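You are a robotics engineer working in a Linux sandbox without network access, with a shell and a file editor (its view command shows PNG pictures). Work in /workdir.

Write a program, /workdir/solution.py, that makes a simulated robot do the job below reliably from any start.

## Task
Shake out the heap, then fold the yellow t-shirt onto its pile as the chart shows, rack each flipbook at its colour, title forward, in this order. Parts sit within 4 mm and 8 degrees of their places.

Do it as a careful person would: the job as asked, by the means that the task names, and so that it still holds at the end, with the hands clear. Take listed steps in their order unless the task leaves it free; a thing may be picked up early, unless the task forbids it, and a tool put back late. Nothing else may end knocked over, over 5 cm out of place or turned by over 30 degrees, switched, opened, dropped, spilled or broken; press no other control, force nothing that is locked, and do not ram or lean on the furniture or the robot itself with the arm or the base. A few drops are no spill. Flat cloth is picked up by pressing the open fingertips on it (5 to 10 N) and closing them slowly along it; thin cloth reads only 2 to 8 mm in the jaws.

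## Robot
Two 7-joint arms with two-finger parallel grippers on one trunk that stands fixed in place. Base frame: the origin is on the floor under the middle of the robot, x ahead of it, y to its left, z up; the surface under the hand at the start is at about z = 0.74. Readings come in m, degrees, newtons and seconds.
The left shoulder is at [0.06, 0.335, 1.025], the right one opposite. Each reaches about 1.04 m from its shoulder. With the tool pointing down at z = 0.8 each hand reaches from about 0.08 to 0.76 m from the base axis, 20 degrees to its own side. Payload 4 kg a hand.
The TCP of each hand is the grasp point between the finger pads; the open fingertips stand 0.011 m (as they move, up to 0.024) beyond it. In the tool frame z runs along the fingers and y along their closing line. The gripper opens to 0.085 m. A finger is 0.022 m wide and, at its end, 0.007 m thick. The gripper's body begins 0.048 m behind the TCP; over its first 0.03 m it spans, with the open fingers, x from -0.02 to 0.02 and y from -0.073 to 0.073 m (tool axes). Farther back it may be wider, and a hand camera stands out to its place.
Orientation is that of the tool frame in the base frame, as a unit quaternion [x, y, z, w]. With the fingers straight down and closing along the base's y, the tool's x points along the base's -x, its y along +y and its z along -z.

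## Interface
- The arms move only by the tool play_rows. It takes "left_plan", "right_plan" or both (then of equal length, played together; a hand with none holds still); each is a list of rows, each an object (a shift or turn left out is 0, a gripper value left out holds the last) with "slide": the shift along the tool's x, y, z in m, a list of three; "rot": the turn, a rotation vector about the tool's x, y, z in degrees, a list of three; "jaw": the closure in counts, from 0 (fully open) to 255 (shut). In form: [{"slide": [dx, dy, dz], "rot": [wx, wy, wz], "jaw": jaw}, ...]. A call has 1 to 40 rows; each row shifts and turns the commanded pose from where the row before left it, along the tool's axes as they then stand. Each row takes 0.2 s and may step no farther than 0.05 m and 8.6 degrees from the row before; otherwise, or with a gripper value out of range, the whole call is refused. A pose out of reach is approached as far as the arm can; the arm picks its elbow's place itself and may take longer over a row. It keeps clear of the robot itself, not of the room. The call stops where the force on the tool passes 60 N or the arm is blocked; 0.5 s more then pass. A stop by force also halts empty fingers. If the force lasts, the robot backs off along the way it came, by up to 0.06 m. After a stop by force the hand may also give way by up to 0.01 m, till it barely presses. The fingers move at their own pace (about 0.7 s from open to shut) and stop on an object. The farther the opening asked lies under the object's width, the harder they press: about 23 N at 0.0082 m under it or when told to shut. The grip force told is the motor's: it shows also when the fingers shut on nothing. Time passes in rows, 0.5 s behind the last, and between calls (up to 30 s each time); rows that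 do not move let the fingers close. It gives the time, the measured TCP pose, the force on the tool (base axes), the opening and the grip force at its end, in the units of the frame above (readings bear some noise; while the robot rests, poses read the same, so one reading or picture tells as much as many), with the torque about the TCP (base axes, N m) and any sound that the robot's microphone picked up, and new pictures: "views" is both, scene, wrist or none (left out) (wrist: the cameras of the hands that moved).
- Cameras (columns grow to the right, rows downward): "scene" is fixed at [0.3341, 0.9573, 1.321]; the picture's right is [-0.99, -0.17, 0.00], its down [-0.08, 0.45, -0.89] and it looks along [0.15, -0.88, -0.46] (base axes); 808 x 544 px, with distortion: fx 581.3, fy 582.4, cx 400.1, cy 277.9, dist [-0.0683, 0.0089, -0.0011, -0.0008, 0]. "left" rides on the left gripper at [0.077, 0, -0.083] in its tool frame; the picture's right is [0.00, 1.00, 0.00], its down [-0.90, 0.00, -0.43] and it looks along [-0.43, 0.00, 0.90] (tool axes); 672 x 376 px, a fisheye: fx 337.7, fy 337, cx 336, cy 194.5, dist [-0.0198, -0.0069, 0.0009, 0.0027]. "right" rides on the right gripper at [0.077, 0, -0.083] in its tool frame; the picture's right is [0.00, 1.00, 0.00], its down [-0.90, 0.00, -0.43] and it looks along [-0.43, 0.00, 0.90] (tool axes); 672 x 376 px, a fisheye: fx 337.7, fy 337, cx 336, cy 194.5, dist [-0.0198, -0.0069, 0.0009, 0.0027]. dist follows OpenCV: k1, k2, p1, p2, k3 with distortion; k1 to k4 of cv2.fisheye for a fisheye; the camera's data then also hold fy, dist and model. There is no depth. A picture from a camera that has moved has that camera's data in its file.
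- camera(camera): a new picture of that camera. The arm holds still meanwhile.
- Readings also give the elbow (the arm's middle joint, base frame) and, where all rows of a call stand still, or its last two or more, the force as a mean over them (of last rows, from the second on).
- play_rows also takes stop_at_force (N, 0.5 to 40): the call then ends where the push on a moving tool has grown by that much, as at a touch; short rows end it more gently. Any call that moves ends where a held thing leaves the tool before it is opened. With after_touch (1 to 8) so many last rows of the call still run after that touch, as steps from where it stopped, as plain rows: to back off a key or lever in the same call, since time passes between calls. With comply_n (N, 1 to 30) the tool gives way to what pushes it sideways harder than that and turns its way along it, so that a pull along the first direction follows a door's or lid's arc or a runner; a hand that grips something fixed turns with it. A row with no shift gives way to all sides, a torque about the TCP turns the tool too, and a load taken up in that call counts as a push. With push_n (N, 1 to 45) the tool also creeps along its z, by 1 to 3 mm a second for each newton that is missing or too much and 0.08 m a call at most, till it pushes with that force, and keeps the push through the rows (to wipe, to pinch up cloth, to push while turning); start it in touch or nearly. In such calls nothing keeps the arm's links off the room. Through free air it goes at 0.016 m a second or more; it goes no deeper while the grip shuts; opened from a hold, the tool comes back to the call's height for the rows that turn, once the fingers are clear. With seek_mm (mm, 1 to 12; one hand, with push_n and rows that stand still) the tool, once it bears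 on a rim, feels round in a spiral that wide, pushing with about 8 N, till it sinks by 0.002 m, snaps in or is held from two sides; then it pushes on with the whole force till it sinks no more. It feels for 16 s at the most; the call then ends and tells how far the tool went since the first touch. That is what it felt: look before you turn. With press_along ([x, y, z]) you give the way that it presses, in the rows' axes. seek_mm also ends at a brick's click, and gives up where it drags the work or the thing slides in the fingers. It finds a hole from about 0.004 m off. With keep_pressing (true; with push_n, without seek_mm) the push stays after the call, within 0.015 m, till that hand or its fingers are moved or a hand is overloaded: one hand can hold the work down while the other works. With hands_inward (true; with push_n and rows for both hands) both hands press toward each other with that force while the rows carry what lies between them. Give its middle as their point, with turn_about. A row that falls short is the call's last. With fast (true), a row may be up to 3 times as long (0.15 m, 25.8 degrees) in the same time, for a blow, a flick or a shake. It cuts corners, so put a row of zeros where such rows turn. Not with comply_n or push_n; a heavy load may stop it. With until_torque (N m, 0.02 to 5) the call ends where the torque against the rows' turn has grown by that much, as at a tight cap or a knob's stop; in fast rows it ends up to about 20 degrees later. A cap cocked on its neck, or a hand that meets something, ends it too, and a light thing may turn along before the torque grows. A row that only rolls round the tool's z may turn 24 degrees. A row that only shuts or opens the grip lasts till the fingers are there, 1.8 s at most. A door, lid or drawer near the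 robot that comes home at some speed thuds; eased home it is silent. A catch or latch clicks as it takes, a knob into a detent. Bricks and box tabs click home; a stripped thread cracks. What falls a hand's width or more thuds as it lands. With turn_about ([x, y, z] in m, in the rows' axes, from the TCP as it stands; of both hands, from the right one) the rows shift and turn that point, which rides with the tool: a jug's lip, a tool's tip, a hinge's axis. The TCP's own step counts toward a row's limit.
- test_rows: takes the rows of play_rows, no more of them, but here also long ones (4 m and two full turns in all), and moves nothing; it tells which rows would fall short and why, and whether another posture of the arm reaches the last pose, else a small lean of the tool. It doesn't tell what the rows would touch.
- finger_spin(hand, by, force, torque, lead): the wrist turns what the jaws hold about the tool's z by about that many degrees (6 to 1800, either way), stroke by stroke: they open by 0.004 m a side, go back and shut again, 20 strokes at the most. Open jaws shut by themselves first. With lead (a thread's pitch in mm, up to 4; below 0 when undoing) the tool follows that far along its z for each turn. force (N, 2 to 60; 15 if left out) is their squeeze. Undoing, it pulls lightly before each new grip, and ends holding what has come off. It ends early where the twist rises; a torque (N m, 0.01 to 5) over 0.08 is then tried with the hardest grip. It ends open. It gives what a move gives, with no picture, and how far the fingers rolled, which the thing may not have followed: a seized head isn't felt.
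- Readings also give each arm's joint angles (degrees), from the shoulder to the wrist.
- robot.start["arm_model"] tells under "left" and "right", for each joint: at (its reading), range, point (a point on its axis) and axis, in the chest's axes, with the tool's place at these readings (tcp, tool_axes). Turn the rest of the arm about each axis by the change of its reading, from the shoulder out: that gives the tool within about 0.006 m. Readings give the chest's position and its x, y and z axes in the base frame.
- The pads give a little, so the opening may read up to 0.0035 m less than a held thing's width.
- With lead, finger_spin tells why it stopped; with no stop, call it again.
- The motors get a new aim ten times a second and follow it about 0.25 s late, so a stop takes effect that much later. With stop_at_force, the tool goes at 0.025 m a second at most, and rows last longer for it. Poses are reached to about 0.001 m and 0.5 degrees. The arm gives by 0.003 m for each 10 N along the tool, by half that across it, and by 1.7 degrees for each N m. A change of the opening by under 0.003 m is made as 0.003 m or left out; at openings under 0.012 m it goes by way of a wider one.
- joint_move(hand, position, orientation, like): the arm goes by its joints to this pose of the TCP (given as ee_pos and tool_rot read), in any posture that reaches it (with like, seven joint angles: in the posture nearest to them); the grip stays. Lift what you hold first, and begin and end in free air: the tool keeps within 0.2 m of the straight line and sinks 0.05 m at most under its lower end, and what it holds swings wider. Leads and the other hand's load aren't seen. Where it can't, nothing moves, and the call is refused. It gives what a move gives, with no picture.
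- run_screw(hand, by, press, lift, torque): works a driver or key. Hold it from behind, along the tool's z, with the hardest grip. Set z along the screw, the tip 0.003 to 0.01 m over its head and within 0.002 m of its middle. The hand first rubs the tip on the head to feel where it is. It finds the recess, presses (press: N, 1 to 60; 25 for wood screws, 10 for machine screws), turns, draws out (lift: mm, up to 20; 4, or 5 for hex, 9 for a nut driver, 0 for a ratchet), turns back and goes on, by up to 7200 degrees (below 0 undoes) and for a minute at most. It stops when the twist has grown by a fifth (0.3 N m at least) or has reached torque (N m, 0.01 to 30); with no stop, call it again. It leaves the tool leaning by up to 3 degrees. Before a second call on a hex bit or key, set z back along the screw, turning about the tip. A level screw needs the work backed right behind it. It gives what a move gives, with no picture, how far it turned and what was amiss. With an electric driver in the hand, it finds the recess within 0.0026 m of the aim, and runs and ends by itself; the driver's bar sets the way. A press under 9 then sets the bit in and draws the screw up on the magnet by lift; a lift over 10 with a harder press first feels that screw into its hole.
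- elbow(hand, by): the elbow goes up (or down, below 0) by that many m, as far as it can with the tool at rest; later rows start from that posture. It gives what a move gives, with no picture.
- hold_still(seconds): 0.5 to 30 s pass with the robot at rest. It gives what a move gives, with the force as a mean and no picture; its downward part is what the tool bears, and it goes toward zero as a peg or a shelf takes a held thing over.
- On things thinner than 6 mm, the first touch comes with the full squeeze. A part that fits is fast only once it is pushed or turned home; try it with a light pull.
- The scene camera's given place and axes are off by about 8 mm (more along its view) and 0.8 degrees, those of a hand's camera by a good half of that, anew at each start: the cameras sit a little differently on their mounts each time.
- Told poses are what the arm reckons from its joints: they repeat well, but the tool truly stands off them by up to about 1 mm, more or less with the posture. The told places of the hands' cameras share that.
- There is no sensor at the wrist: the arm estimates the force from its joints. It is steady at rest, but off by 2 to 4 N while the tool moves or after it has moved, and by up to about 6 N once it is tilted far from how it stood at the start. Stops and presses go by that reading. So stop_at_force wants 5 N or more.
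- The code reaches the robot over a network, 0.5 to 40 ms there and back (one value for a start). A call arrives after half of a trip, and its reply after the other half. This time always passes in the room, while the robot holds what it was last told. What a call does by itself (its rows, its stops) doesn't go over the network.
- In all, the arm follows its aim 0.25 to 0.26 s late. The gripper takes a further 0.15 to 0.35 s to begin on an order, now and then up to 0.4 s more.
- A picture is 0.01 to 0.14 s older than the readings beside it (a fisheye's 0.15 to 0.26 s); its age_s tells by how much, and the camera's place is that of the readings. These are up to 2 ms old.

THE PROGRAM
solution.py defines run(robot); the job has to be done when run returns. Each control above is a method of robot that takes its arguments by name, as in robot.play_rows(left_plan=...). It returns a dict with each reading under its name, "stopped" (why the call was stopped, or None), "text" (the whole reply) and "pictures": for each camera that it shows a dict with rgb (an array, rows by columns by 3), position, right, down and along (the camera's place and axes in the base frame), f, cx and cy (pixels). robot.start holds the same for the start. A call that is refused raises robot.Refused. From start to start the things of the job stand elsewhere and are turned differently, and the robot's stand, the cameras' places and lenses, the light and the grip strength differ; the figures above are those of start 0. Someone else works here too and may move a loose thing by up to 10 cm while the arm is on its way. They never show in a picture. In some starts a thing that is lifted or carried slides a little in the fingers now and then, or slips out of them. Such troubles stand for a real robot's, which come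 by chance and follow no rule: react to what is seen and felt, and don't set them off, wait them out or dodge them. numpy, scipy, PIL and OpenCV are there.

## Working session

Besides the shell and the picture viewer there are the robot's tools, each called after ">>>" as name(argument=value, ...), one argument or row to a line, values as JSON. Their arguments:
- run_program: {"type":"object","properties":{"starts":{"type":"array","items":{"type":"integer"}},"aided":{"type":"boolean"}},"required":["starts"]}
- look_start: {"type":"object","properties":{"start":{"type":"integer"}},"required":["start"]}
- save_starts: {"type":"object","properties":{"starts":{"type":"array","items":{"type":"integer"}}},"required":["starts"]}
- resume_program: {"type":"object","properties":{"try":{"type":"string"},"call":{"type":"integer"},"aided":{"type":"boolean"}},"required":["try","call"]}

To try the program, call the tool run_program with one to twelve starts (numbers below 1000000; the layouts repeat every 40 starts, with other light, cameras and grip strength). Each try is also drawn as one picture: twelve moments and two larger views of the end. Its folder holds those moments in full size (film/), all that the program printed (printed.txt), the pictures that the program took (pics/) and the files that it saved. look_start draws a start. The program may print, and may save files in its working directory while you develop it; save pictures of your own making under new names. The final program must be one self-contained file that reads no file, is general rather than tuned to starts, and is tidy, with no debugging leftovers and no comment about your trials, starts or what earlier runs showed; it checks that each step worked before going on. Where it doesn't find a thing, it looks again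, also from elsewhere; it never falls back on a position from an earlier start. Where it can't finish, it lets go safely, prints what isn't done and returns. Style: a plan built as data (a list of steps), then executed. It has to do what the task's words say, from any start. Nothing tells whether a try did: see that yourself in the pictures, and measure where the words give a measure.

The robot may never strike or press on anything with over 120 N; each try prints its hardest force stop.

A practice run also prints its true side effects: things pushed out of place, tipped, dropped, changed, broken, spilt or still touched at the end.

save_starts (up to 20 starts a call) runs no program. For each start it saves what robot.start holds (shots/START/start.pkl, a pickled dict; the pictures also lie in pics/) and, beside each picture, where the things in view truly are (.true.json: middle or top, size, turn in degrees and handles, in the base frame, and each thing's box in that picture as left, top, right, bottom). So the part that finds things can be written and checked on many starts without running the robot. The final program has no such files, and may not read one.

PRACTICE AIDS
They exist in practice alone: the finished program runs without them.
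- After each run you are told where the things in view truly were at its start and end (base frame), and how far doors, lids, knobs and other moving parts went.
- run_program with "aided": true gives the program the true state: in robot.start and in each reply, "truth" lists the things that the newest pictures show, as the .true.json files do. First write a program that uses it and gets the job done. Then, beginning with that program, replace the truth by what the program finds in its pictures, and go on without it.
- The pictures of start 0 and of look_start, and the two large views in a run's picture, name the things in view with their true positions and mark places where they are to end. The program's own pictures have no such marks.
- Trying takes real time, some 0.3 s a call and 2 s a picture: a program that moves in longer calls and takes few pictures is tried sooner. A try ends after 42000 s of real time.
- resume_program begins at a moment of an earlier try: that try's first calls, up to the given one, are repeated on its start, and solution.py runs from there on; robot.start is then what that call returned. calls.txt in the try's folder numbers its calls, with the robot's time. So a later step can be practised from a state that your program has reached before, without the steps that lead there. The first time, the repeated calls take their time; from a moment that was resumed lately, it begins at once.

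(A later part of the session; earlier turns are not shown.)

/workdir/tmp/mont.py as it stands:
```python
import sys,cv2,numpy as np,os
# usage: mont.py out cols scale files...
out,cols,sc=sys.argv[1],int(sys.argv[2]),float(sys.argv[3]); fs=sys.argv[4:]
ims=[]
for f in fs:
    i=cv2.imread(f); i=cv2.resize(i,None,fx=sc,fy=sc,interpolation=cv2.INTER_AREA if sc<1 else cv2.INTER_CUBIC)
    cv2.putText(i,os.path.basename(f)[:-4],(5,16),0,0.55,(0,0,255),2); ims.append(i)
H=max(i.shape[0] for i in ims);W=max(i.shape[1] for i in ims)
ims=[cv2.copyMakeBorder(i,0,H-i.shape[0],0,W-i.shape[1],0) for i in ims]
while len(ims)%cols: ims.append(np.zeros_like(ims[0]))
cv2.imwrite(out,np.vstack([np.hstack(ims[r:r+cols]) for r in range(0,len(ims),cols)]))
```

```bash
cd /workdir; cat src/parts/63_pile.py src/parts/64_spread.py src/parts/66_fold.py src/parts/90_plan.py
```

```text
# ---------------------------------------------------------------- moving the pile

LEVEL_REACH = 1.045     # from a shoulder to the fingertips of a level hand
OPEN_TIP = 0.011        # how far the fully open fingertips stand beyond the TCP


def slide_pile(job, goal):
    """Push the pile's board aside to the frame `goal`, with the open fingertips on its edge."""
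    rig, shift = job.rig, goal.origin - job.pile.origin
    ahead, left = job.pile.local(goal.origin)
    touch = job.pile.point(*-(BOARD_HALF + 0.008) * vec(ahead, left) / abs(left))
    start, end, clear = touch - 0.022 * unit(shift), touch + shift, touch + shift - 0.015 * unit(shift)
    heading, low = goal.heading - 90 * np.sign(left), OPEN_TIP - FINGER_TIP + 0.001
    axes = facing(heading, lean_for("right", [start, end], heading, -4))
    park(job, "left")
    rig.travel("right", *within_reach("right", start + HOVER * UP, axes))
    rig.follow({"right": [(*tips_at(start, axes, above), OPEN) for above in (0.05, low + 0.01, low)]})
    if rig.move({"right": tips_at(end, axes, low)}, stop_at_force=20):
        raise Trouble("the pile's board does not slide")
    job.pile = goal
    rig.follow({"right": [tips_at(clear, axes, low), within_reach("right", clear + HOVER * UP, axes)]})


def fetch_pile(job):
    """Look at the pile again and, while the left hand cannot reach over it, push it nearer."""
    park(job, "left")
    for _ in range(3):
        job.pile = measure_pile(job, job.pile) or job.pile
        beyond = np.linalg.norm((job.pile.point(0.13, 0.06) - SHOULDER["left"])[:2]) - LEVEL_REACH
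        if beyond < 0.015:
            return
        job.pile_home = job.pile_home or job.pile
        slide_pile(job, job.pile.moved(-0.34 * beyond, 1.02 * beyond))
    raise Trouble("the pile does not come within reach")


def return_pile(job):
    """Push the pile back, if it was pushed from its place."""
    if job.pile_home and abs(job.pile.local(job.pile_home.origin)[1]) > 0.02:
        slide_pile(job, job.pile_home)
        shape = look_at_pile(job, job.pile, PILE_TOP)
        if shape and np.linalg.norm(job.pile.local(shape.centre)) > 0.03:
            job.pile = Frame(shape.centre, job.pile.heading)
            raise Trouble("the pile is not back in its place")
    job.pile_home = None
# ---------------------------------------------------------------- shaking out and spreading

PATIENCE = 1600.0       # seconds after which no new round of spreading begins
CUFF_GRIP = 0.205       # from the shirt's middle to the hands that hold it out by its cuffs


def loose_tip(job, shape):
    """Where to take hold: the far right tip of a shirt that is laid out, or the end of a heap's long axis."""
    heap = shape.long_axis(vec(-1.0, 1.0))
    ahead, left = heap.local(shape.outline).T
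    if shape.area < 0.045 and np.ptp(ahead) < 0.3:
        return heap.point(shape.end_edge(heap, -0.011, 1, 0.005) - 0.013, -0.01)
    ahead, left = job.work.local(shape.outline).T
    beyond = np.maximum(ahead - 0.44, np.linalg.norm(shape.outline - SHOULDER["right"], axis=1) - 0.98)
    return shape.inset(shape.outline[(ahead - 2 * left - 10 * np.maximum(beyond, 0)).argmax()], 0.022)


def off_board(job, point):
    """The point, moved to the left as far as the fingers need to clear the pile's board."""
    ahead, left = job.pile.local(point)
    return job.pile.point(ahead, max(left, BESIDE_PILE + 0.004)) if abs(ahead) < 0.17 and left > 0.09 else point


def glance(job, ahead):
    """The shape of the shirt that the right hand holds on the table, as the left hand sees it."""
    rig, work = job.rig, job.work
    job.last_seen = work.point(ahead, -0.05)
    rig.move({"left": sight("left", work.point(ahead - 0.02, 0.11, TABLE + 0.42), work.point(ahead, 0.05))},
             step=0.07, twist=14.0, fast=True)
    view = hide_furniture(job, rig.look("left"))
    shapes = yellow_shapes([view], Patch(work.moved(ahead, -0.03), 0.25, 0.33, TABLE + 0.004, 0.002))
    if not shapes:
        raise Trouble("the held shirt is not to be seen")
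    return shapes[0]


def shake_and_drag(job, point, centre):
    """Shake the shirt by one point in the right hand and drag it out long across the table."""
    def aloft(ahead, left, height, lean):
        spot = job.work.point(ahead, left, TABLE + height)
        return within_reach("right", spot, facing(bearing("right", spot), lean), give=0.2)

    grip = grip_toward("right", off_board(job, point), centre - point, 15)
    lift = [within_reach("right", grip[0] + 0.25 * UP, grip[1], give=0.1), aloft(0.33, -0.05, 0.52, 50)]
    drag = [aloft(0.33, 0.16, 0.48, 45), aloft(0.37, -0.2, 0.09, 15), aloft(0.37, -0.3, 0.045, 15)]
    park(job, "left")
    pinch(job, {"right": grip})
    carry(job, {"right": lift})
    job.stacked = False
    shake(job, 0.11, 2)
    carry(job, {"right": drag})


def shake_and_lay(job, half):
    """Shake the shirt between both hands, `half` to each side, and lay it down toward the robot."""
    rig = job.rig
    lift = {hand: [within_reach(hand, rig.tips(hand) + 0.11 * UP, rig.pose(hand)[1], give=0.04)] for hand in HANDS}
    hang = abreast(job, [(0.36, half, 0.4, 30)], toe=10)
    lay = abreast(job, [(0.42, half, 0.31, 30), (0.16, half - 0.02, 0.08, 15), (0.075, min(half, 0.18), 0.025, 10)], toe=10)
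    carry(job, {hand: lift[hand] + hang[hand] for hand in HANDS})
    shake(job, 0.09, 2)
    carry(job, lay)


def shake_out(job, point, centre):
    """Keep one point in the right hand while the left takes tips, until the shirt has hung by both cuffs."""
    rig, work = job.rig, job.work
    shake_and_drag(job, point, centre)
    shape = glance(job, 0.34)
    tip = shape.inset(shape.farthest(rig.tips("right")), 0.024)
    grip = grip_toward("left", tip, tip - SHOULDER["left"], 10)
    for lays in range(4):
        pinch(job, {"left": grip})
        half = np.linalg.norm(rig.tips("left") - rig.tips("right")) / 2
        shake_and_lay(job, min(half + 0.03, CUFF_GRIP) if lays else half + 0.004)
        held = rig.tips("left")
        release(job, jaw=140, hands=["left"])
        shape = glance(job, 0.24)
        miss, hem = fit_hem(shape, work.heading + np.arange(-14, 15, 2), 0.16)
        corners = [np.linalg.norm((shape.outline - hem.point(0, side * BODY_HALF))[:, :2], axis=1).min() for side in (1, -1)]
        far = shape.outline[work.local(shape.outline)[:, 0].argmax()]
        print("lay", lays, round(half, 3), "miss", round(miss, 4), np.round(corners, 3), work.local(far), work.local(shape.centre))
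        if miss < 0.015 and max(corners) < 0.019:
            break
        if miss < 0.018:
            tip = shape.inset(shape.nearest(held), 0.008)
        elif work.local(far)[1] > work.local(shape.centre)[1]:
            tip = shape.inset(shape.farthest(rig.tips("right"), near=far), 0.024)
        else:
            break
        grip = grip_toward("left", tip, shape.centre - tip)
    release(job, jaw=140)


def lay_by_hem(job, shape, hem):
    """Lift the shirt by its hem corners, shake it and lay it down away from the robot."""
    local, grips = hem.local(shape.outline), {}
    for hand, side in SIDE.items():
        ahead, left = local[(local[:, 0] + side * local[:, 1] - 9 * (local[:, 0] < -0.07)).argmax()]
        point = hem.point(ahead - 0.02, left - side * 0.02)
        heading = (hem.heading + bearing(hand, point)) / 2
        grips[hand] = point, facing(heading, lean_for(hand, [point], heading, 15))
    half = np.linalg.norm(grips["left"][0] - grips["right"][0]) / 2 + 0.003
    start = np.mean([job.work.local(point)[0] for point, _ in grips.values()])
    lift = abreast(job, [(start - 0.05, half, 0.12, 15), (0.17, half, 0.46, 15)])
    lay = abreast(job, [(0.0, half, 0.42, 5), (0.32, half, 0.07, 20), (0.415, half, 0.006, 20)])
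    pinch(job, grips, clear=0.0015)
    carry(job, lift)
    shake(job, 0.06, 1)
    carry(job, lay)
    release(job)
    job.last_seen = job.work.point(0.2)


def spread_shirt(job):
    """Look, and take the next step toward a shirt that lies flat, face down, with its collar near."""
    work, hem_lays = job.work, 0
    return_pile(job)
    while job.rig.state["time"] < PATIENCE:
        if job.stacked:
            shake_out(job, job.pile.point(0.065, -0.055, PILE_TOP + 0.02), job.pile.point(0.2))
        shape = find_shirt(job)
        miss, hem = fit_hem(shape, work.heading + np.arange(-50, 51, 2), 0.09)
        print("hem miss", miss, hem.heading)
        flat = flat_frame(shape, hem) if miss < 0.013 else None
        if flat and shows_print(shape, flat):
            cuff = shape.outline[flat.local(shape.outline)[:, 1].argmax()]
            shake_out(job, shape.inset(cuff, 0.018), shape.centre)
            hem_lays = 0
        elif flat and abs(flat.heading - work.heading) < 8 and abs(work.local(flat.point(SLEEVE_AT))[1]) < 0.022:
            job.shirt, job.spread = flat, shape
            return
        elif miss < 0.013 and hem_lays < 2:
            lay_by_hem(job, shape, hem)
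            hem_lays += 1
        else:
            shake_out(job, loose_tip(job, shape), shape.centre)
            hem_lays = 0
    raise Trouble("the shirt would not lie flat")
# ---------------------------------------------------------------- folding and stacking

SIDE_FOLD_AT = 0.086    # from the shirt's middle
FOLD_SLACK = 0.02       # the cloth that the bend of a side fold takes up
HEM_OVERLAP = 0.008
OVERHANG = 0.015        # how far the stacked shirt may reach beyond the pile
FOLD_ROLL = 0.018       # what the hem's fold takes from the length until it is patted flat


def look_at_shirt(job, ahead, height=0.5, z=TABLE + 0.01):
    shape = observe(job, job.shirt.point(ahead), height=height, z=z)
    if shape is None:
        raise Trouble("the shirt is not where it was")
    job.last_seen, job.shirt = shape.centre, through_collar(shape, job.shirt)
    return shape


def look_at_packet(job):
    return look_at_shirt(job, 0.12, 0.4, TABLE + 0.02)


def side_moves(job, side, sleeve, corner):
    """Share a side between the hands: the far hand takes the hem's corner or, if that is too far, the sleeve."""
    near, far = HANDS[::side]

    def move(hand, points, inward, lean):
        heading = job.shirt.heading - SIDE[hand] * inward
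        return *points, (heading, lean_for(hand, points, heading, lean))

    across = {hand: abs(bearing(hand, job.shirt.point(SLEEVE_AT)) - job.shirt.heading) for hand in HANDS}
    for inward in (20, 28, 36):
        reaching = move(far, corner, inward, 15)
        if reaching[2][1] <= 20 + inward:
            return {near: move(near, sleeve, max(20, 2 * across[near] - 90), 20), far: reaching}
    return {far: move(far, sleeve, across[far] + 6, 40), near: move(near, corner, 10, 25)}


def fold_over(job, side, moves, clear):
    """Pinch the shirt's side and carry it over in arcs; `moves` gives each hand's start, end and grip."""
    grips, arcs = {}, {}
    for hand, (start, end, (heading, lean)) in moves.items():
        grips[hand] = start, facing(heading, lean)
        arcs[hand] = []
        for share in np.arange(1, 7) / 6:
            height = 0.37 * np.linalg.norm(end - start) * np.sin(np.pi * share) + 0.02 * share
            spot = (start + end) / 2 + (start - end) / 2 * np.cos(np.pi * share) + height * UP
            turned = heading + 1.5 * share * (job.shirt.heading - heading)
            upright = share * abs(heading - job.shirt.heading) / 170
            arcs[hand].append(within_reach(hand, spot, tilted(facing(turned), heading, lean * (1 - upright))))
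    pinch(job, grips, clear=clear)
    carry(job, arcs)
    release(job, {hand: -side * 0.02 * job.shirt.axes[:, 1] for hand in moves}, jaw=185)


def fold_alone(job, side, start, end, lean, clear):
    """Carry one point of a side over, with the hand that reaches it best."""
    leans = {hand: lean_for(hand, [start, end], job.shirt.heading, lean) for hand in HANDS}
    hand = min(HANDS, key=lambda hand: leans[hand] - 15 * (SIDE[hand] == side))
    fold_over(job, side, {hand: (start, end, (job.shirt.heading, leans[hand]))}, clear)


def room_beside(job, side):
    """How far from the shirt's middle a hand can pinch a sleeve, clear of the books or the pile's board."""
    spot = job.shirt.point(SLEEVE_AT)
    if side > 0:
        return -job.rack.local(spot)[1] - 0.07 - 0.082
    return job.pile.local(spot)[1] - BESIDE_PILE


def fold_side(job, side):
    """Fold one side in by its sleeve and its hem corner, both at once."""
    shape, shirt = look_at_shirt(job, 0.21), job.shirt
    start = min(job.spread.side_edge(shirt, SLEEVE_AT, side, 0.004) - 0.008, room_beside(job, side))
    sleeve = [shirt.point(SLEEVE_AT, side * across) for across in (start, 2 * (SIDE_FOLD_AT + FOLD_SLACK) - start)]
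    hem_at = shape.end_edge(shirt, side * 0.125, 1) - 0.02
    tucked = shirt.point(hem_at - 0.014, -side * HEM_OVERLAP)
    corner = [shirt.point(hem_at, side * (shape.side_edge(shirt, hem_at, side) - 0.01)), tucked]
    print("side grips", [move[2] for move in side_moves(job, side, sleeve, corner).values()])
    fold_over(job, side, side_moves(job, side, sleeve, corner), 0.0015)
    for tucks in range(3):
        shape, shirt = look_at_shirt(job, 0.21), job.shirt
        along, across = (shirt.local(shape.outline) * (1, side)).T
        widest = (across * (along < 0.24)).argmax()
        hem_edge = shape.side_edge(shirt, hem_at, side)
        print("edges", side, round(start, 3), np.round([shape.side_edge(shirt, at, side) for at in (0.07, 0.13, 0.22, 0.31, hem_at)], 3), round(across[widest], 3))
        if across[widest] > SIDE_FOLD_AT + 0.03:
            tuck = [shirt.point(along[widest], side * at) for at in (across[widest] - 0.008, 0.02)]
        elif hem_edge > SIDE_FOLD_AT + 0.005:
            tuck = [shirt.point(hem_at, side * min(2 * hem_edge - BODY_HALF + 0.008, hem_edge - 0.008)), tucked]
        else:
            return
        if tucks < 2:
            fold_alone(job, side, *tuck, 20, 0.0025)
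    raise Trouble("the side would not stay folded in")


def fold_hem(job):
    """Take the hem where the side flaps lie on it and lay it down below the collar, turning it over."""
    shape, shirt = look_at_shirt(job, 0.21), job.shirt
    collar, hem = shape.end_edge(shirt, 0.0, -1, 0.07), shape.end_edge(shirt, 0.0, 1, 0.04)
    start = hem - 0.019
    end = collar + 2 * (FOLDED_LONG + 0.002) - (hem - collar) + 0.019
    left, right = (shape.side_edge(shirt, start - 0.005, side) for side in (1, -1))
    first = (left - right) / 2
    last = (shape.side_edge(shirt, 0.1, 1, 0.04) - shape.side_edge(shirt, 0.1, -1, 0.04)) / 2
    offset, lean = max((left + right) / 2 - 0.016, 0.04), 40
    grips, arcs = {}, {}
    for hand, side in SIDE.items():
        point, heading = shirt.point(start, first + side * offset), shirt.heading - side * 45
        grips[hand] = point, facing(heading, lean_for(hand, [point], heading, lean))
        arcs[hand] = []
        for share in vec(25, 50, 75, 100, 125, 150, 165, 180) / 180:
            ahead = (start + end) / 2 + (start - end) / 2 * np.cos(np.pi * share)
            height = 0.4 * (start - end) * np.sin(np.pi * share) + 0.03 * share
            axes = tilted(facing(heading - side * 75 * share), heading - side * 40 * min(1, 1.5 * share), lean)
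            spot = shirt.point(ahead, first + (last - first) * share + side * offset, TABLE + height)
            arcs[hand].append(within_reach(hand, spot, axes))
    pinch(job, grips, jaw=125, clear=0.003)
    carry(job, arcs)
    release(job, {hand: shirt.axes @ vec(-0.02, 0, 0) for hand in HANDS}, jaw=175)
    _, length, width = box_of(look_at_packet(job), job.shirt.heading)
    if abs(length + FOLD_ROLL - FOLDED_LONG) > 0.028 or abs(width - 2 * FOLDED_HALF) > 0.03:
        raise Trouble("the folded shirt is not of the chart's size")


def plumb_pose(hand, point, heading, lean):
    """The pose at a point that lets held cloth hang plumb: its closing line is level where the arm allows."""
    toward = wrap(bearing(hand, point) - heading)
    changes = grid(np.linspace(0, toward, 21), np.arange(0, 84 - lean, 2)) if abs(toward) < 70 else []
    for by, more in sorted(changes, key=lambda change: np.hypot(change[0], 0.7 * change[1])):
        axes = facing(heading + by, lean + more)
        if stretch(hand, *tips_at(point, axes)) < ARM_SPAN + 0.012 * (lean + more > 70):
            return within_reach(hand, point, axes)
    return within_reach(hand, point, facing(heading, lean), give=0.02)


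def stack_shirt(job):
    """Lift the folded shirt by the corners of its fold and lay it, turned over, on the pile."""
    shape = look_at_packet(job)
    packet, length, width = box_of(shape, job.shirt.heading)
    print("packet", packet.origin, packet.heading, length, width, shape.area / length / width)
    points = {}
    for hand, side in SIDE.items():
        across = side * (shape.side_edge(packet, length / 2 - 0.035, side) - 0.026)
        points[hand] = packet.point(shape.end_edge(packet, across, 1) - 0.011, across)
    half = np.linalg.norm(points["left"] - points["right"]) / 2 + 0.001
    fold = Frame((points["left"] + points["right"]) / 2, heading_of(points["left"] - points["right"]) - 90)
    splay = {"left": 28, "right": 24}

    def both(frame, ahead, z):
        poses = {}
        for hand, side in SIDE.items():
            point = frame.point(ahead, side * half, z)
            lean = np.interp(np.linalg.norm(point - SHOULDER[hand]), (0.98, 1.04), (splay[hand], 0))
            poses[hand] = plumb_pose(hand, point, frame.heading - side * 90, lean)
        return poses

    pile, reach = job.pile, length / 2
    centred = pile.moved(0.0, np.clip(0.006 - 1.2 * fold.local(job.shirt.origin)[1], -0.018, 0.018))
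    cruise = PILE_TOP + length + 0.02
    lift = [both(fold, -0.03, TABLE + 0.08), both(fold, -0.1, TABLE + 0.17), both(fold, -0.13, cruise)]
    lay = [both(centred, reach + 0.025, cruise), both(centred, reach + 0.025, cruise),
           both(centred, reach + 0.025, PILE_TOP + length - 0.012),
           both(centred, reach - 0.025, PILE_TOP + length - 0.067),
           both(pile, 0.068 - reach, PILE_TOP + 0.045), both(pile, 0.02 - reach, PILE_TOP + 0.014)]
    grips = {}
    for hand, side in SIDE.items():
        heading = packet.heading - side * 90
        grips[hand] = points[hand], facing(heading, lean_for(hand, [points[hand]], heading, splay[hand]))
    pinch(job, grips, jaw=140, clear=0.004)
    carry(job, {hand: [station[hand] for station in lift + lay[:2]] for hand in HANDS})
    job.rig.follow({hand: [station[hand] for station in lay[2:]] for hand in HANDS}, step=0.035)
    job.stacked = True
    release(job, {hand: pile.axes @ vec(-0.012, SIDE[hand] * 0.005, 0) for hand in HANDS}, jaw=160)


def pat_shirt(job, jaw, above):
    """Pat the stacked shirt flat with the fingertips, down to `above` the pile."""
    spots = [job.pile.point(ahead, 0.0, PILE_TOP + above) for ahead in (0.04, 0.01, -0.02, -0.05, -0.08)]
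    axes = facing(job.pile.heading, lean_for("right", spots, job.pile.heading))
    park(job, "left")
    job.rig.travel("right", *within_reach("right", spots[0] + 0.13 * UP, axes))
    way = [(*tips_at(spot, axes, clear), jaw) for spot in spots for clear in (0.04, 0.0, 0.0, 0.04)]
    job.rig.follow({"right": way + [(*within_reach("right", spots[-1] + 0.13 * UP, axes), OPEN)]})


def check_stack(job):
    park(job, "left")
    shape = look_at_pile(job, job.pile, PILE_TOP + 0.012)
    if shape is None:
        raise Trouble("the pile is not to be seen")
    local = job.pile.local(shape.outline)
    print("stacked", local.min(0), local.max(0))
    if (np.abs(local).max(0) - (FOLDED_LONG / 2, FOLDED_HALF)).max() > OVERHANG:
        raise Trouble("the shirt sticks out over its pile")
# ---------------------------------------------------------------- the plan

def clear_hands(job):
    for hand in HANDS:
        park(job, hand)


# A step is tried up to `tries` times, each time from the step named `again_from`.
Step = namedtuple("Step", "name action needs tries again_from", defaults=(None,))

FIND_RACK, FIND_PILE = "find the rack", "find the pile"
SPREAD = "shake the shirt out and spread it face down"
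LEFT_IN, RIGHT_IN, HEM_UP = "fold the left side in", "fold the right side in", "fold the hem up"
FETCH, STACK = "have the pile within both hands' reach", "turn the shirt over onto its pile"
BOOKS = [f"rack the book of pocket {slot + 1}" for slot in range(len(DOTS))]

PLAN = [
    Step(FIND_RACK, survey_rack, None, 2),
    Step(FIND_PILE, survey_pile, FIND_RACK, 2),
    Step(SPREAD, spread_shirt, FIND_PILE, 4),
    Step(LEFT_IN, partial(fold_side, side=1), SPREAD, 3, SPREAD),
    Step(RIGHT_IN, partial(fold_side, side=-1), LEFT_IN, 3, SPREAD),
    Step(HEM_UP, fold_hem, RIGHT_IN, 3, SPREAD),
    Step(FETCH, fetch_pile, HEM_UP, 2),
    Step(STACK, stack_shirt, FETCH, 3, SPREAD),
    Step("pat the middle flat", partial(pat_shirt, jaw=170, above=0.016), STACK, 1),
    Step("pat the sides flat", partial(pat_shirt, jaw=OPEN, above=0.014), STACK, 1),
    Step("pat the whole flat", partial(pat_shirt, jaw=90, above=0.011), STACK, 1),
    Step("check that the shirt lies square on its pile", check_stack, STACK, 3, SPREAD),
    Step("leave the pile where it was", return_pile, FIND_PILE, 2),
    *(Step(name, partial(rack_book, slot=slot), FIND_RACK, 4) for slot, name in enumerate(BOOKS)),
    Step("check the rack", check_rack, FIND_RACK, 2, BOOKS[0]),
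    Step("take the hands clear", clear_hands, FIND_PILE, 2),
]


def execute(job, plan):
    """Run the steps in order; returns the names of those that are not done."""
    names = [step.name for step in plan]
    done, failures, index = {None}, Counter(), 0
    while index < len(plan):
        step = plan[index]
        index += 1
        done.discard(step.name)
        if step.needs not in done or failures[step.name] >= step.tries:
            continue
        try:
            step.action(job)
            done.add(step.name)
        except (Trouble, ValueError, IndexError) as trouble:
            print(f"Trouble at '{step.name}': {trouble}")
            let_go(job)
            failures[step.name] += 1
            if failures[step.name] < step.tries:
                again = names.index(step.name if isinstance(trouble, Missed) else step.again_from or step.name)
                for name in names[again:index - 1]:
                    del failures[name]
                index = again
    return [name for name in names if name not in done]


def run(robot):
    undone = execute(Job(robot), PLAN)
    print("Not done: " + "; ".join(undone) if undone else "All steps are done.")
```

```bash
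cd /workdir; ls runs/037_start144 | tr '\n' ' '; echo; cat runs/037_start144/printed.txt | head -30; cat runs/037_start144/log.txt 2>/dev/null | cut -c1-200 | head -150; cat src/hook.py; cat tmp/body_redo.py; cat tmp/body_full.py
```

```text
calls.txt film film.png job000.pkl job025.pkl job050.pkl job115.pkl job132.pkl job149.pkl job174.pkl job178.pkl job193.pkl job197.pkl job200.pkl job203.pkl job208.pkl job222.pkl job236.pkl job250.pkl job264.pkl job285.pkl job306.pkl job327.pkl job348.pkl job369.pkl job390.pkl job393.pkl log.txt o029.png o047.png o050.png o056.png o069.png o085.png o095.png o115.png o118.png o132.png o135.png o149.png o152.png o174.png o178.png o181.png o206.png pics printed.txt s062_shake_and_drag_pinch.jpg s064_shake_and_drag_carry.jpg s067_shake_and_drag_carry.jpg s075_shake_out_pinch.jpg s077_shake_and_lay_carry.jpg s080_shake_and_lay_carry.jpg s083_shake_out_release.jpg s088_shake_out_release.jpg s100_lay_by_hem_pinch.jpg s102_lay_by_hem_carry.jpg s105_lay_by_hem_carry.jpg s108_lay_by_hem_release.jpg s123_fold_over_pinch.jpg s125_fold_over_carry.jpg s128_fold_over_release.jpg s140_fold_over_pinch.jpg s142_fold_over_carry.jpg s145_fold_over_release.jpg s165_fold_hem_pinch.jpg s167_fold_hem_carry.jpg s170_fold_hem_release.jpg s186_stack_shirt_pinch.jpg s188_stack_shirt_carry.jpg s192_stack_shirt_release.jpg s218_shake_and_drag_pinch.jpg s232_shake_and_drag_pinch.jpg s246_shake_and_drag_pinch.jpg s260_shake_and_drag_pinch.jpg solution.py v029.pkl v047.pkl v050.pkl v056.pkl v069.pkl v085.pkl v095.pkl v115.pkl v118.pkl v132.pkl v135.pkl v149.pkl v152.pkl v174.pkl v178.pkl v181.pkl v206.pkl 
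STEP find the rack 0
1 joint_move  travel<look_down<overviews<survey_rack<execute t 5.6 real 5  
       l [0.4957 0.3097 1.1521] F [-0.1, -0.9, 0.7] op 0.0851 0.0 q [-7, -1, -10, 94, 1, 62, -3]
2 hold_still  settle<look_down<overviews<survey_rack<execute t 6.6 real 1  
3 camera left look<look_down<overviews<survey_rack<execute t 6.6 real 3  
       TRUTH {'centre': [0.697, -0.028, 0.774], 'corners': [[0.593, -0.031, 0.742], [0.797, -0.108, 0.745], [0.807, -0.019, 0.753], [0.679, 0.08, 0.749]], 'top_z': 0.86, 'own_corners': [[0.764, -0.01,
4 joint_move  travel<look_down<overviews<survey_rack<execute t 12.9 real 5  
       l [0.4665 0.6003 1.1514] F [0.1, -0.5, 2.2] op 0.0851 0.2 q [-42, 9, 4, 82, -19, 71, 49]
5 hold_still  settle<look_down<overviews<survey_rack<execute t 13.9 real 2  
6 camera left look<look_down<overviews<survey_rack<execute t 13.9 real 1  
       TRUTH {'centre': [0.697, -0.028, 0.774], 'corners': [[0.593, -0.031, 0.742], [0.797, -0.108, 0.745], [0.807, -0.019, 0.753], [0.679, 0.08, 0.749]], 'top_z': 0.86, 'own_corners': [[0.764, -0.01,
7 joint_move  travel<park<survey_rack<execute<run t 25.7 real 9  
       r [ 0.4536 -0.1287  1.064 ] F [0.1, -0.4, -1.3] op 0.0851 0.1 q [36, 9, 4, 95, 8, 63, -35]
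8 joint_move  travel<look_down<survey_rack<execute<run t 27.9 real 2  
       l [0.4108 0.6022 0.972 ] F [0.3, -1.8, 1.2] op 0.0851 0.1 q [-49, 13, 3, 113, -31, 42, 73]
9 hold_still  settle<look_down<survey_rack<execute<run t 28.9 real 1  
10 camera left look<look_down<survey_rack<execute<run t 28.9 real 1  
       TRUTH {'centre': [0.697, -0.028, 0.774], 'corners': [[0.593, -0.031, 0.742], [0.797, -0.108, 0.745], [0.807, -0.019, 0.753], [0.679, 0.08, 0.749]], 'top_z': 0.86, 'own_corners': [[0.764, -0.01,
11 joint_move  travel<views_round<survey_rack<execute<run t 36.3 real 6  
       l [0.4092 0.7026 0.958 ] F [1.2, -2.0, 1.7] op 0.0851 0.1 q [-64, 58, -2, 46, -28, 111, 127]
12 hold_still  settle<views_round<survey_rack<execute<run t 37.4 real 1  
13 camera left look<views_round<survey_rack<execute<run t 37.4 real 1  
       TRUTH {'centre': [0.697, -0.028, 0.774], 'corners': [[0.593, -0.031, 0.742], [0.797, -0.108, 0.745], [0.807, -0.019, 0.753], [0.679, 0.08, 0.749]], 'top_z': 0.86, 'own_corners': [[0.764, -0.01,
14 joint_move  travel<views_round<survey_rack<execute<run t 39.9 real 2  
       l [0.4097 0.6541 0.935 ] F [1.6, -1.3, 1.2] op 0.0851 0.0 q [-60, 37, 0, 83, -27, 76, 96]
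15 hold_still  settle<views_round<survey_rack<execute<run t 40.9 real 1  
16 camera left look<views_round<survey_rack<execute<run t 40.9 real 1  
       TRUTH {'centre': [0.697, -0.028, 0.774], 'corners': [[0.593, -0.031, 0.742], [0.797, -0.108, 0.745], [0.807, -0.019, 0.753], [0.679, 0.08, 0.749]], 'top_z': 0.86, 'own_corners': [[0.764, -0.01,
17 joint_move  travel<views_round<survey_rack<execute<run t 43.1 real 2  
       l [0.387  0.6024 1.0016] F [-0.4, -0.6, -0.6] op 0.0851 0.0 q [-52, 8, 3, 112, -29, 48, 72]
18 hold_still  settle<views_round<survey_rack<execute<run t 44.1 real 1  
19 camera left look<views_round<survey_rack<execute<run t 44.1 real 1  
       TRUTH {'centre': [0.697, -0.028, 0.774], 'corners': [[0.593, -0.031, 0.742], [0.797, -0.108, 0.745], [0.807, -0.019, 0.753], [0.679, 0.08, 0.749]], 'top_z': 0.86, 'own_corners': [[0.764, -0.01,
20 joint_move  travel<views_round<survey_rack<execute<run t 50.2 real 5  
       l [0.4278 0.5554 0.9402] F [0.0, 0.6, 0.7] op 0.0851 0.2 q [-17, 14, 1, 118, 34, 36, -35]
21 hold_still  settle<views_round<survey_rack<execute<run t 51.2 real 1  
22 camera left look<views_round<survey_rack<execute<run t 51.2 real 1  
       TRUTH {'centre': [0.697, -0.028, 0.774], 'corners': [[0.593, -0.031, 0.742], [0.797, -0.108, 0.745], [0.807, -0.019, 0.753], [0.679, 0.08, 0.749]], 'top_z': 0.86, 'own_corners': [[0.764, -0.01,
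23 joint_move  travel<views_round<survey_rack<execute<run t 56.4 real 3  
       l [0.409  0.5027 0.9583] F [-1.3, 1.7, 0.7] op 0.0851 0.0 q [11, 16, 3, 128, 63, 52, -122]
24 hold_still  settle<views_round<survey_rack<execute<run t 57.4 real 1  
25 camera left look<views_round<survey_rack<execute<run t 57.4 real 1  
       TRUTH {'centre': [0.697, -0.028, 0.774], 'corners': [[0.593, -0.031, 0.742], [0.797, -0.108, 0.745], [0.807, -0.019, 0.753], [0.679, 0.08, 0.749]], 'top_z': 0.86, 'own_corners': [[0.764, -0.01,
dots 42 0.15115076751016734 [-0.0004  0.0007 -0.0029 -0.0084 -0.0023  0.0005]
dots 42 0.1435442510819766 [-0.0004  0.0008 -0.0029 -0.0083 -0.0023  0.0005]
STEP find the pile 25
26 joint_move  travel<park<survey_pile<execute<run t 67.8 real 8  
       l [0.4533 0.6322 1.0643] F [1.6, -1.0, 2.0] op 0.0851 0.2 q [-45, 18, -1, 84, -11, 68, 47]
27 joint_move  travel<look_down<overviews<survey_pile<execute t 70.1 real 3  
       r [ 0.496  -0.3108  1.1524] F [-1.2, -0.6, -0.9] op 0.0851 0.1 q [18, -2, 14, 94, 2, 62, -4]
28 hold_still  settle<look_down<overviews<survey_pile<execute t 71.1 real 1  
29 camera right look<look_down<overviews<survey_pile<execute t 71.1 real 1  
       TRUTH {'centre': [0.697, -0.028, 0.774], 'corners': [[0.593, -0.031, 0.742], [0.797, -0.108, 0.745], [0.807, -0.019, 0.753], [0.679, 0.08, 0.749]], 'top_z': 0.86, 'own_corners': [[0.764, -0.01,
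30 joint_move  travel<views_round<survey_pile<execute<run t 78.3 real 6  
       r [0.4056 0.0187 0.9435] F [0.8, -1.7, -1.0] op 0.0851 0.0 q [63, 55, 2, 55, 28, 106, -129]
31 hold_still  settle<views_round<survey_pile<execute<run t 79.3 real 1  
32 camera right look<views_round<survey_pile<execute<run t 79.3 real 1  
       TRUTH {'centre': [0.697, -0.028, 0.774], 'corners': [[0.593, -0.031, 0.742], [0.797, -0.108, 0.745], [0.807, -0.019, 0.753], [0.679, 0.08, 0.749]], 'top_z': 0.86, 'own_corners': [[0.764, -0.01,
33 joint_move  travel<views_round<survey_pile<execute<run t 81.8 real 2  
       r [ 0.4061 -0.0296  0.9213] F [-1.0, 0.6, -0.3] op 0.0851 0.1 q [59, 36, 0, 89, 28, 72, -98]
34 hold_still  settle<views_round<survey_pile<execute<run t 82.8 real 1  
35 camera right look<views_round<survey_pile<execute<run t 82.8 real 1  
       TRUTH {'centre': [0.697, -0.028, 0.774], 'corners': [[0.593, -0.031, 0.742], [0.797, -0.108, 0.745], [0.807, -0.019, 0.753], [0.679, 0.08, 0.749]], 'top_z': 0.86, 'own_corners': [[0.764, -0.01,
36 joint_move  travel<views_round<survey_pile<execute<run t 85.0 real 2  
       r [ 0.3845 -0.0815  0.9879] F [0.3, -0.7, -0.5] op 0.0851 0.0 q [50, 7, -3, 116, 30, 44, -72]
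37 hold_still  settle<views_round<survey_pile<execute<run t 86.0 real 1  
38 camera right look<views_round<survey_pile<execute<run t 86.0 real 1  
       TRUTH {'centre': [0.697, -0.028, 0.774], 'corners': [[0.593, -0.031, 0.742], [0.797, -0.108, 0.745], [0.807, -0.019, 0.753], [0.679, 0.08, 0.749]], 'top_z': 0.86, 'own_corners': [[0.764, -0.01,
39 joint_move  travel<views_round<survey_pile<execute<run t 92.5 real 6  
       r [ 0.4244 -0.1288  0.9268] F [0.5, 1.2, -0.5] op 0.0851 0.1 q [12, 15, -2, 121, -36, 35, 41]
40 hold_still  settle<views_round<survey_pile<execute<run t 93.5 real 1  
41 camera right look<views_round<survey_pile<execute<run t 93.5 real 1  
       TRUTH {'centre': [0.697, -0.028, 0.774], 'corners': [[0.593, -0.031, 0.742], [0.797, -0.108, 0.745], [0.807, -0.019, 0.753], [0.679, 0.08, 0.749]], 'top_z': 0.86, 'own_corners': [[0.764, -0.01,
42 joint_move  travel<views_round<survey_pile<execute<run t 98.5 real 5  
       r [ 0.4054 -0.1816  0.9436] F [-0.2, 0.8, -0.4] op 0.0851 0.0 q [-12, 19, 1, 128, -62, 55, 127]
43 hold_still  settle<views_round<survey_pile<execute<run t 99.6 real 2  
44 camera right look<views_round<survey_pile<execute<run t 99.6 real 1  
       TRUTH {'centre': [0.697, -0.028, 0.774], 'corners': [[0.593, -0.031, 0.742], [0.797, -0.108, 0.745], [0.807, -0.019, 0.753], [0.679, 0.08, 0.749]], 'top_z': 0.86, 'own_corners': [[0.764, -0.01,
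right mount [ 0.0007 -0.0018 -0.0022  0.0011 -0.0069 -0.0045]
45 joint_move  travel<look_down<look_at_pile<measure_pile<survey_pile t 111.2 real 10  
       r [ 0.3195 -0.0816  1.0323] F [1.1, -1.4, -0.5] op 0.0851 0.1 q [52, -1, -11, 116, 27, 55, -76]
46 hold_still  settle<look_down<look_at_pile<measure_pile<survey_pile t 112.2 real 1  
47 camera right look<look_down<look_at_pile<measure_pile<survey_pile t 112.2 real 1  
       TRUTH {'centre': [0.697, -0.028, 0.774], 'corners': [[0.593, -0.031, 0.742], [0.797, -0.108, 0.745], [0.807, -0.019, 0.753], [0.679, 0.08, 0.749]], 'top_z': 0.86, 'own_corners': [[0.764, -0.01,
48 joint_move  travel<look_down<look_at_pile<measure_pile<survey_pile t 113.7 real 1  
       r [ 0.2953 -0.0752  1.0325] F [0.4, -1.8, -0.7] op 0.0851 0.0 q [54, -1, -13, 116, 27, 58, -81]
49 hold_still  settle<look_down<look_at_pile<measure_pile<survey_pile t 114.7 real 1  
50 camera right look<look_down<look_at_pile<measure_pile<survey_pile t 114.7 real 1  
       TRUTH {'centre': [0.697, -0.028, 0.774], 'corners': [[0.593, -0.031, 0.742], [0.797, -0.108, 0.745], [0.807, -0.019, 0.753], [0.679, 0.08, 0.749]], 'top_z': 0.86, 'own_corners': [[0.764, -0.01,
pile [ 0.3533 -0.0756  0.    ] 0.0 0.218 0.18
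STEP shake the shirt out and spread it face down 50
51 joint_move  travel<look_down<observe<find_shirt<spread_shirt t 118.8 real 4  
       r [0.6276 0.0582 1.1306] F [-0.4, -1.2, -0.4] op 0.0851 0.0 q [41, 39, -2, 42, 18, 78, -43]
52 hold_still  settle<look_down<observe<find_shirt<spread_shirt t 119.8 real 1  
53 camera right look<look_down<observe<find_shirt<spread_shirt t 119.8 real 1  
       TRUTH {'centre': [0.697, -0.028, 0.774], 'corners': [[0.593, -0.031, 0.742], [0.797, -0.108, 0.745], [0.807, -0.019, 0.753], [0.679, 0.08, 0.749]], 'top_z': 0.86, 'own_corners': [[0.764, -0.01,
54 joint_move  travel<look_down<observe<find_shirt<spread_shirt t 121.6 real 2  
       r [ 0.6405 -0.1537  1.1322] F [-0.9, -0.3, -0.5] op 0.0851 0.0 q [21, 23, 0, 67, 10, 66, -24]
55 hold_still  settle<look_down<observe<find_shirt<spread_shirt t 122.6 real 1  
56 camera right look<look_down<observe<find_shirt<spread_shirt t 122.6 real 1  
       TRUTH {'centre': [0.697, -0.028, 0.774], 'corners': [[0.593, -0.031, 0.742], [0.797, -0.108, 0.745], [0.807, -0.019, 0.753], [0.679, 0.08, 0.749]], 'top_z': 0.86, 'own_corners': [[0.764, -0.01,
hem miss 0.03592874387008865 49.77987652881408
57 joint_move  travel<pinch<shake_and_drag<shake_out<spread_shirt t 125.2 real 2  
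       r [0.6191 0.0357 0.9144] F [0.6, -0.3, -0.7] op 0.0851 0.2 q [36, 45, 0, 65, 7, 56, -25]
58 play_rows  follow<press_and_pinch<pinch<shake_and_drag<shake_out t 127.8 real 54  
       r [0.6179 0.0363 0.7682] F [0.5, -0.2, -1.0] op 0.0353 0.1 q [36, 56, 1, 73, 7, 38, -28]
59 play_rows  press_and_pinch<pinch<shake_and_drag<shake_out<spread_shirt t 130.7 real 60  
       r [0.6214 0.0361 0.7675] F [-0.2, -2.8, 6.7] op 0.0024 26.7 q [36, 56, 1, 73, 7, 38, -28]
60 play_rows  follow<move<press_and_pinch<pinch<shake_and_drag t 131.4 real 14  
       r [0.6182 0.0362 0.7792] F [-0.5, 0.0, -1.7] op 0.0024 26.9 q [36, 54, 1, 73, 7, 39, -28]
61 play_rows  jaws<press_and_pinch<pinch<shake_and_drag<shake_out t 132.2 real 11  
       r [0.6184 0.036  0.7806] F [-1.0, -0.2, -1.4] op 0.0024 26.7 q [36, 54, 1, 73, 7, 39, -28]
62 camera scene shake_and_drag<shake_out<spread_shirt<execute<run t 132.2 real 1  
       TRUTH {'centre': [0.695, -0.026, 0.772], 'corners': [[0.591, -0.031, 0.742], [0.797, -0.108, 0.745], [0.807, -0.02, 0.743], [0.68, 0.082, 0.748]], 'top_z': 0.856, 'own_corners': [[0.764, -0.01,
63 play_rows  follow<carry<shake_and_drag<shake_out<spread_shirt t 136.3 real 55  
       r [0.5557 0.2082 1.2811] F [-0.2, 0.6, -0.4] op 0.0024 26.8 q [42, 28, -11, 47, 7, 56, -3]
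64 camera scene shake_and_drag<shake_out<spread_shirt<execute<run t 136.3 real 1  
       TRUTH {'centre': [0.568, 0.218, 1.019], 'corners': [[0.512, 0.248, 0.814], [0.503, 0.134, 0.891], [0.671, 0.218, 1.083], [0.639, 0.249, 0.991]], 'top_z': 1.28, 'own_corners': [[0.604, 0.199, 0.
65 play_rows  follow<dash<carry<shake<shake_and_drag t 138.5 real 25  
       r [0.5556 0.2082 1.2782] F [1.4, 1.4, -2.0] op 0.0024 26.8 q [42, 28, -10, 48, 8, 55, -3]
66 play_rows  follow<carry<shake_and_drag<shake_out<spread_shirt t 143.8 real 75  
       r [ 0.5966 -0.0309  0.8117] F [0.3, -0.2, -0.2] op 0.0024 26.9 q [26, 46, -5, 86, 6, 33, -4]
67 camera scene shake_and_drag<shake_out<spread_shirt<execute<run t 143.8 real 2  
       TRUTH {'centre': [0.572, 0.193, 0.758], 'corners': [[0.476, 0.386, 0.748], [0.581, -0.041, 0.789], [0.641, 0.007, 0.759], [0.597, 0.395, 0.742]], 'top_z': 0.802, 'own_corners': [[0.588, 0.4, 0.
68 play_rows  follow<move<glance<shake_out<spread_shirt t 145.9 real 32  
       l [0.5256 0.3656 1.0518] F [0.0, -0.9, 0.9] op 0.0851 0.1 q [-24, 6, -12, 107, -17, 42, 21]
69 camera left look<glance<shake_out<spread_shirt<execute t 145.9 real 1  
       TRUTH {'centre': [0.572, 0.193, 0.757], 'corners': [[0.476, 0.386, 0.748], [0.581, -0.04, 0.789], [0.641, 0.007, 0.759], [0.597, 0.395, 0.742]], 'top_z': 0.802, 'own_corners': [[0.588, 0.4, 0.7
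70 joint_move  travel<pinch<shake_out<spread_shirt<execute t 148.4 real 37  
       l [0.4919 0.3764 0.9135] F [0.0, 1.6, 1.2] op 0.0851 0.1 q [-7, 20, -1, 111, 0, 40, 0]
71 play_rows  follow<press_and_pinch<pinch<shake_out<spread_shirt t 150.3 real 28  
       l [0.4924 0.377  0.7686] F [1.0, -0.8, 1.8] op 0.0357 0.0 q [-7, 37, 0, 119, 1, 14, 0]
72 play_rows  press_and_pinch<pinch<shake_out<spread_shirt<execute t 156.2 real 113  
       l [0.4935 0.3764 0.7683] F [1.1, -0.5, 7.2] op 0.0049 7.9 q [-8, 37, -1, 119, 0, 14, 1]
73 play_rows  follow<move<press_and_pinch<pinch<shake_out t 156.9 real 15  
       l [0.4918 0.3768 0.7854] F [1.5, 0.0, 0.9] op 0.0038 6.4 q [-8, 35, -1, 118, 0, 17, 1]
74 play_rows  jaws<press_and_pinch<pinch<shake_out<spread_shirt t 157.7 real 13  
       l [0.4923 0.3766 0.7857] F [1.2, -0.4, 1.0] op 0.0038 6.4 q [-8, 35, -1, 118, 0, 17, 1]
75 camera scene shake_out<spread_shirt<execute<run t 157.7 real 1  
       TRUTH {'centre': [0.57, 0.196, 0.758], 'corners': [[0.477, 0.383, 0.758], [0.581, -0.041, 0.789], [0.64, 0.009, 0.759], [0.597, 0.395, 0.742]], 'top_z': 0.803, 'own_corners': [[0.588, 0.4, 0.74
76 play_rows  follow<carry<shake_and_lay<shake_out<spread_shirt t 161.0 real 51  
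       l [0.5833 0.4831 1.164 ] F [1.2, -2.6, 0.7] op 0.0038 6.3 q [-29, 14, -5, 77, -17, 65, 39]
       r [0.5809 0.0546 1.1642] F [-0.6, 0.5, -0.3] op 0.0024 26.4 q [46, 29, 5, 54, 14, 72, -34]
77 camera scene shake_and_lay<shake_out<spread_shirt<execute<run t 161.0 real 1  
       TRUTH {'centre': [0.593, 0.255, 1.038], 'corners': [[0.558, 0.065, 1.134], [0.609, 0.061, 1.151], [0.61, 0.478, 1.15], [0.582, 0.492, 1.139]], 'top_z': 1.162, 'own_corners': [[0.586, 0.384, 0.8
78 play_rows  follow<dash<carry<shake<shake_and_lay t 164.6 real 51  
       l [0.5833 0.4822 1.1639] F [0.7, -1.9, 0.2] op 0.0038 6.0 q [-29, 13, -4, 77, -17, 65, 39]
       r [0.5811 0.0537 1.1647] F [0.9, 0.4, -0.9] op 0.0024 26.3 q [46, 28, 4, 55, 15, 72, -35]
79 play_rows  follow<carry<shake_and_lay<shake_out<spread_shirt t 168.0 real 52  
       l [0.307  0.4527 0.7882] F [0.2, -0.2, 1.3] op 0.0038 6.1 q [-36, 27, -4, 137, -14, 16, 56]
"""dev logging around main"""
import sys, os, time, builtins, json, pickle, traceback
if 'main' not in sys.modules: sys.path.insert(0, '/workdir/src')
import numpy as np, cv2
np.set_printoptions(precision=4, suppress=True, linewidth=200)
import main
from main import *
_log = None
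def log(*a):
    global _log
    if _log is None: _log = open('log.txt', 'a')
    builtins.print(*a, file=_log, flush=True)
def start_no(): return int(os.getcwd().split('start')[-1].split('_')[0])
def run_no(): return int(os.path.basename(os.getcwd()).split('_')[0])
N = [0]
def install():
    main.print = log
    inner = main.Rig.call
    def call(self, control, **kw):
        t = time.time(); f = sys._getframe(1); names = []
        while f and len(names) < 5:
            if f.f_code.co_filename.endswith(('main.py', 'solution.py')): names.append(f.f_code.co_name)
            f = f.f_back
        try: out = inner(self, control, **kw)
        except main.Trouble as e:
            log('   REFUSED', control, '<'.join(names), str(e)[:300]); raise
        N[0] += 1
        extra = {k: v for k, v in out.items() if not k.startswith(('left_', 'right_', 'chest', 'left j', 'right j')) and k not in ('text', 'truth', 'pictures', 'time', 'stopped', 'taken')}
        log(N[0], control, kw.get('camera', ''), '<'.join(names), 't %.1f' % self.state['time'], 'real %.0f' % (time.time() - t), out.get('stopped') or '', extra or '')
        for h in main.HANDS:
            if h + '_plan' in kw or kw.get('hand') == h:
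                log('      ', h[0], self.pose(h)[0], 'F', self.state[h + '_ft_force'], 'op', self.state[h + '_opening'], self.state[h + '_gripper_force'], 'q', np.round(self.state[h + '_joint angles']).astype(int).tolist())
        if control == 'camera':
            for t_ in out.get('truth') or []:
                if t_['name'] == 'yellow t-shirt': log('       TRUTH', {k: v for k, v in t_.items() if k not in ('name', 'box')})
        return out
    main.Rig.call = call
def load(path, mount=None):
    d = json.load(open(path[:-4] + '.json')); d['rgb'] = cv2.imread(path)[:, :, ::-1].copy()
    return main.View(d, np.zeros(6) if mount is None else mount)
def truth(s):
    T = []
    for c in ('scene', 'left', 'right'):
        try: d = json.load(open(f'/workdir/shots/{s % 40}/pics/000_{c}.true.json'))
        except OSError: continue
        T += [t for t in d['things'] if not any(u['centre'] == t['centre'] for u in T)]
    return T
def show(path, ims, cols, flip=True):
    ims = [np.clip(i * (255 if i.dtype == bool else 1), 0, 255).astype(np.uint8) for i in ims]
    if flip: ims = [i[::-1, ::-1] for i in ims]
    import cam; cam.save(path, [np.ascontiguousarray(i) for i in ims], cols)
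class TimeUp(Exception): pass
def watch(limit_min, scene=('pinch', 'carry', 'release')):
    """scene pictures after cloth moves, overlays of every shape, and a wall-clock limit"""
    t0 = time.time(); K = [0]
    def wrap_(name):
        f = getattr(main, name)
        def g(job, *a, **k):
            if time.time() - t0 > 60 * limit_min: main.PATIENCE = 0
            try: return f(job, *a, **k)
            finally:
                who = sys._getframe(1).f_code.co_name
                if who != 'shake':
                    rgb = job.rig.call('camera', camera='scene')['pictures']['scene']['rgb']
                    cv2.imwrite('s%03d_%s_%s.jpg' % (N[0], who, name), rgb[:, :, ::-1])
        setattr(main, name, g)
    for n in scene: wrap_(n)
    ys = main.yellow_shapes
    def shapes(views, patch):
        out = ys(views, patch)
        im = views[-1].sample(patch.points)[0].copy()
        for sh in out:
            l = patch.frame.local(sh.outline)
            im[np.round((l[:, 0] - patch.ahead[0]) / patch.pitch).astype(int), np.round((l[:, 1] - patch.left[0]) / patch.pitch).astype(int)] = (0, 0, 255)
        im = np.clip(im, 0, 255).astype(np.uint8)[::-1, ::-1, ::-1].copy()
        cv2.putText(im, '%d@%d' % (start_no(), N[0]), (3, 14), 0, 0.5, (0, 0, 255), 1)
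        cv2.imwrite('o%03d.png' % N[0], im)
        pickle.dump(([dict(v.__dict__) for v in views], (patch.frame.origin, patch.frame.heading, patch.ahead[-1], patch.left[-1], patch.z, patch.pitch)), open('v%03d.pkl' % N[0], 'wb'))
        return out
    main.yellow_shapes = shapes
def save_job(job):
    pickle.dump(dict({k: v for k, v in job.__dict__.items() if k != 'rig'}, mounts=job.rig.mounts), open('job%03d.pkl' % N[0], 'wb'))
def load_job(job, path):
    d = pickle.load(open(path, 'rb')); job.rig.mounts.update(d.pop('mounts')); job.__dict__.update(d)
def stepped(plan):
    def w(st):
        def f(job):
            log('STEP', st.name, N[0]); save_job(job)
            try: st.action(job)
            except (ValueError, IndexError): log(traceback.format_exc()); raise
            if st.name.startswith(('pat', 'turn the')): job.rig.call('camera', camera='scene')
        return st._replace(action=f)
    return [w(s) for s in plan]
def reshape(path):
    vs, (o, h, a, l, z, p) = pickle.load(open(path, 'rb')); views = []
    for d in vs: v = main.View.__new__(main.View); v.__dict__.update(d); views.append(v)
    return views, main.Patch(main.Frame(o, h), a, l, z, p)
def run(robot):
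    if '/runs/' not in os.getcwd(): return main.run(robot)
    install(); watch(230); job = Job(robot); first = [True]
    def check(job):
        try: check_stack(job)
        finally: was, first[0] = first[0], False
        if was: raise Trouble('forced refold')
    plan = [st._replace(action=check) if st.action is check_stack else st for st in PLAN]
    try: log('UNDONE', execute(job, stepped(plan)))
    except Exception: log(traceback.format_exc())
def run(robot):
    if '/runs/' not in os.getcwd(): return main.run(robot)
    install(); watch(190); job = Job(robot)
    try: log('UNDONE', execute(job, stepped(PLAN)))
    except Exception: log(traceback.format_exc())
```

```bash
cd /workdir; grep -E "^(STEP|lay|hem|flat|print|edges|packet|stacked|side|pile|Trouble)" runs/037_start144/log.txt | head -40; d=runs/037_start144; python3 tmp/mont.py tmp/m.png 4 0.9 $d/o115.png $d/o132.png $d/o149.png $d/o174.png $d/o178.png $d/o181.png $d/o206.png; python3 tmp/mont.py tmp/m2.png 3 0.7 $d/s170* $d/s186* $d/s188* $d/s192* $d/s218*
```

```text
STEP find the rack 0
STEP find the pile 25
pile [ 0.3533 -0.0756  0.    ] 0.0 0.218 0.18
STEP shake the shirt out and spread it face down 50
hem miss 0.03592874387008865 49.77987652881408
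lay 0 0.209 miss 0.0096 [0.004 0.001] [0.396 0.09 ] [ 0.2365 -0.0174]
hem miss 0.007109861731444249 -8.220123471185925
flat? 0.28923413936359466 [-0.015  0.01 ] [0.161 0.162] [0.161 0.162 0.    0.   ] [0.3204 0.2625 0.    ] -7.730920071381752
hem miss 0.0038407516048085976 1.7798765288140754
flat? 0.434102272596568 [0.024 0.026] [0.198 0.194] [0.158 0.155 0.156 0.157] [0.2398 0.2476 0.    ] 3.3479508655577632
print share [np.float64(0.0), np.float64(0.0)]
STEP fold the left side in 115
side grips [(-17.85279920697264, 9), (38.14720079302736, 54)]
edges 1 0.182 [0.083 0.086 0.078 0.056 0.032] 0.087
STEP fold the right side in 132
side grips [(31.969042662193996, 20), (-18.883831028326842, 15)]
edges -1 0.189 [0.073 0.077 0.079 0.073 0.063] 0.08
STEP fold the hem up 149
STEP have the pile within both hands' reach 174
pile [ 0.3533 -0.0756  0.    ] 0.0 0.218 0.18
STEP turn the shirt over onto its pile 178
packet [0.3849 0.2576 0.    ] 1.1482608182131253 0.2261950914025629 0.17032657445950367 0.8419023144190286
STEP pat the middle flat 193
STEP pat the sides flat 197
STEP pat the whole flat 200
STEP check that the shirt lies square on its pile 203
stacked [-0.134 -0.084] [0.15  0.135]
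Trouble at 'check that the shirt lies square on its pile': the shirt sticks out over its pile
STEP shake the shirt out and spread it face down 208
Trouble at 'shake the shirt out and spread it face down': the right hand got no cloth
STEP shake the shirt out and spread it face down 222
Trouble at 'shake the shirt out and spread it face down': the right hand got no cloth
STEP shake the shirt out and spread it face down 236
Trouble at 'shake the shirt out and spread it face down': the right hand got no cloth
STEP shake the shirt out and spread it face down 250
Trouble at 'shake the shirt out and spread it face down': the right hand got no cloth
STEP leave the pile where it was 264
STEP rack the book of pocket 1 264
STEP rack the book of pocket 2 285
STEP rack the book of pocket 3 306
```

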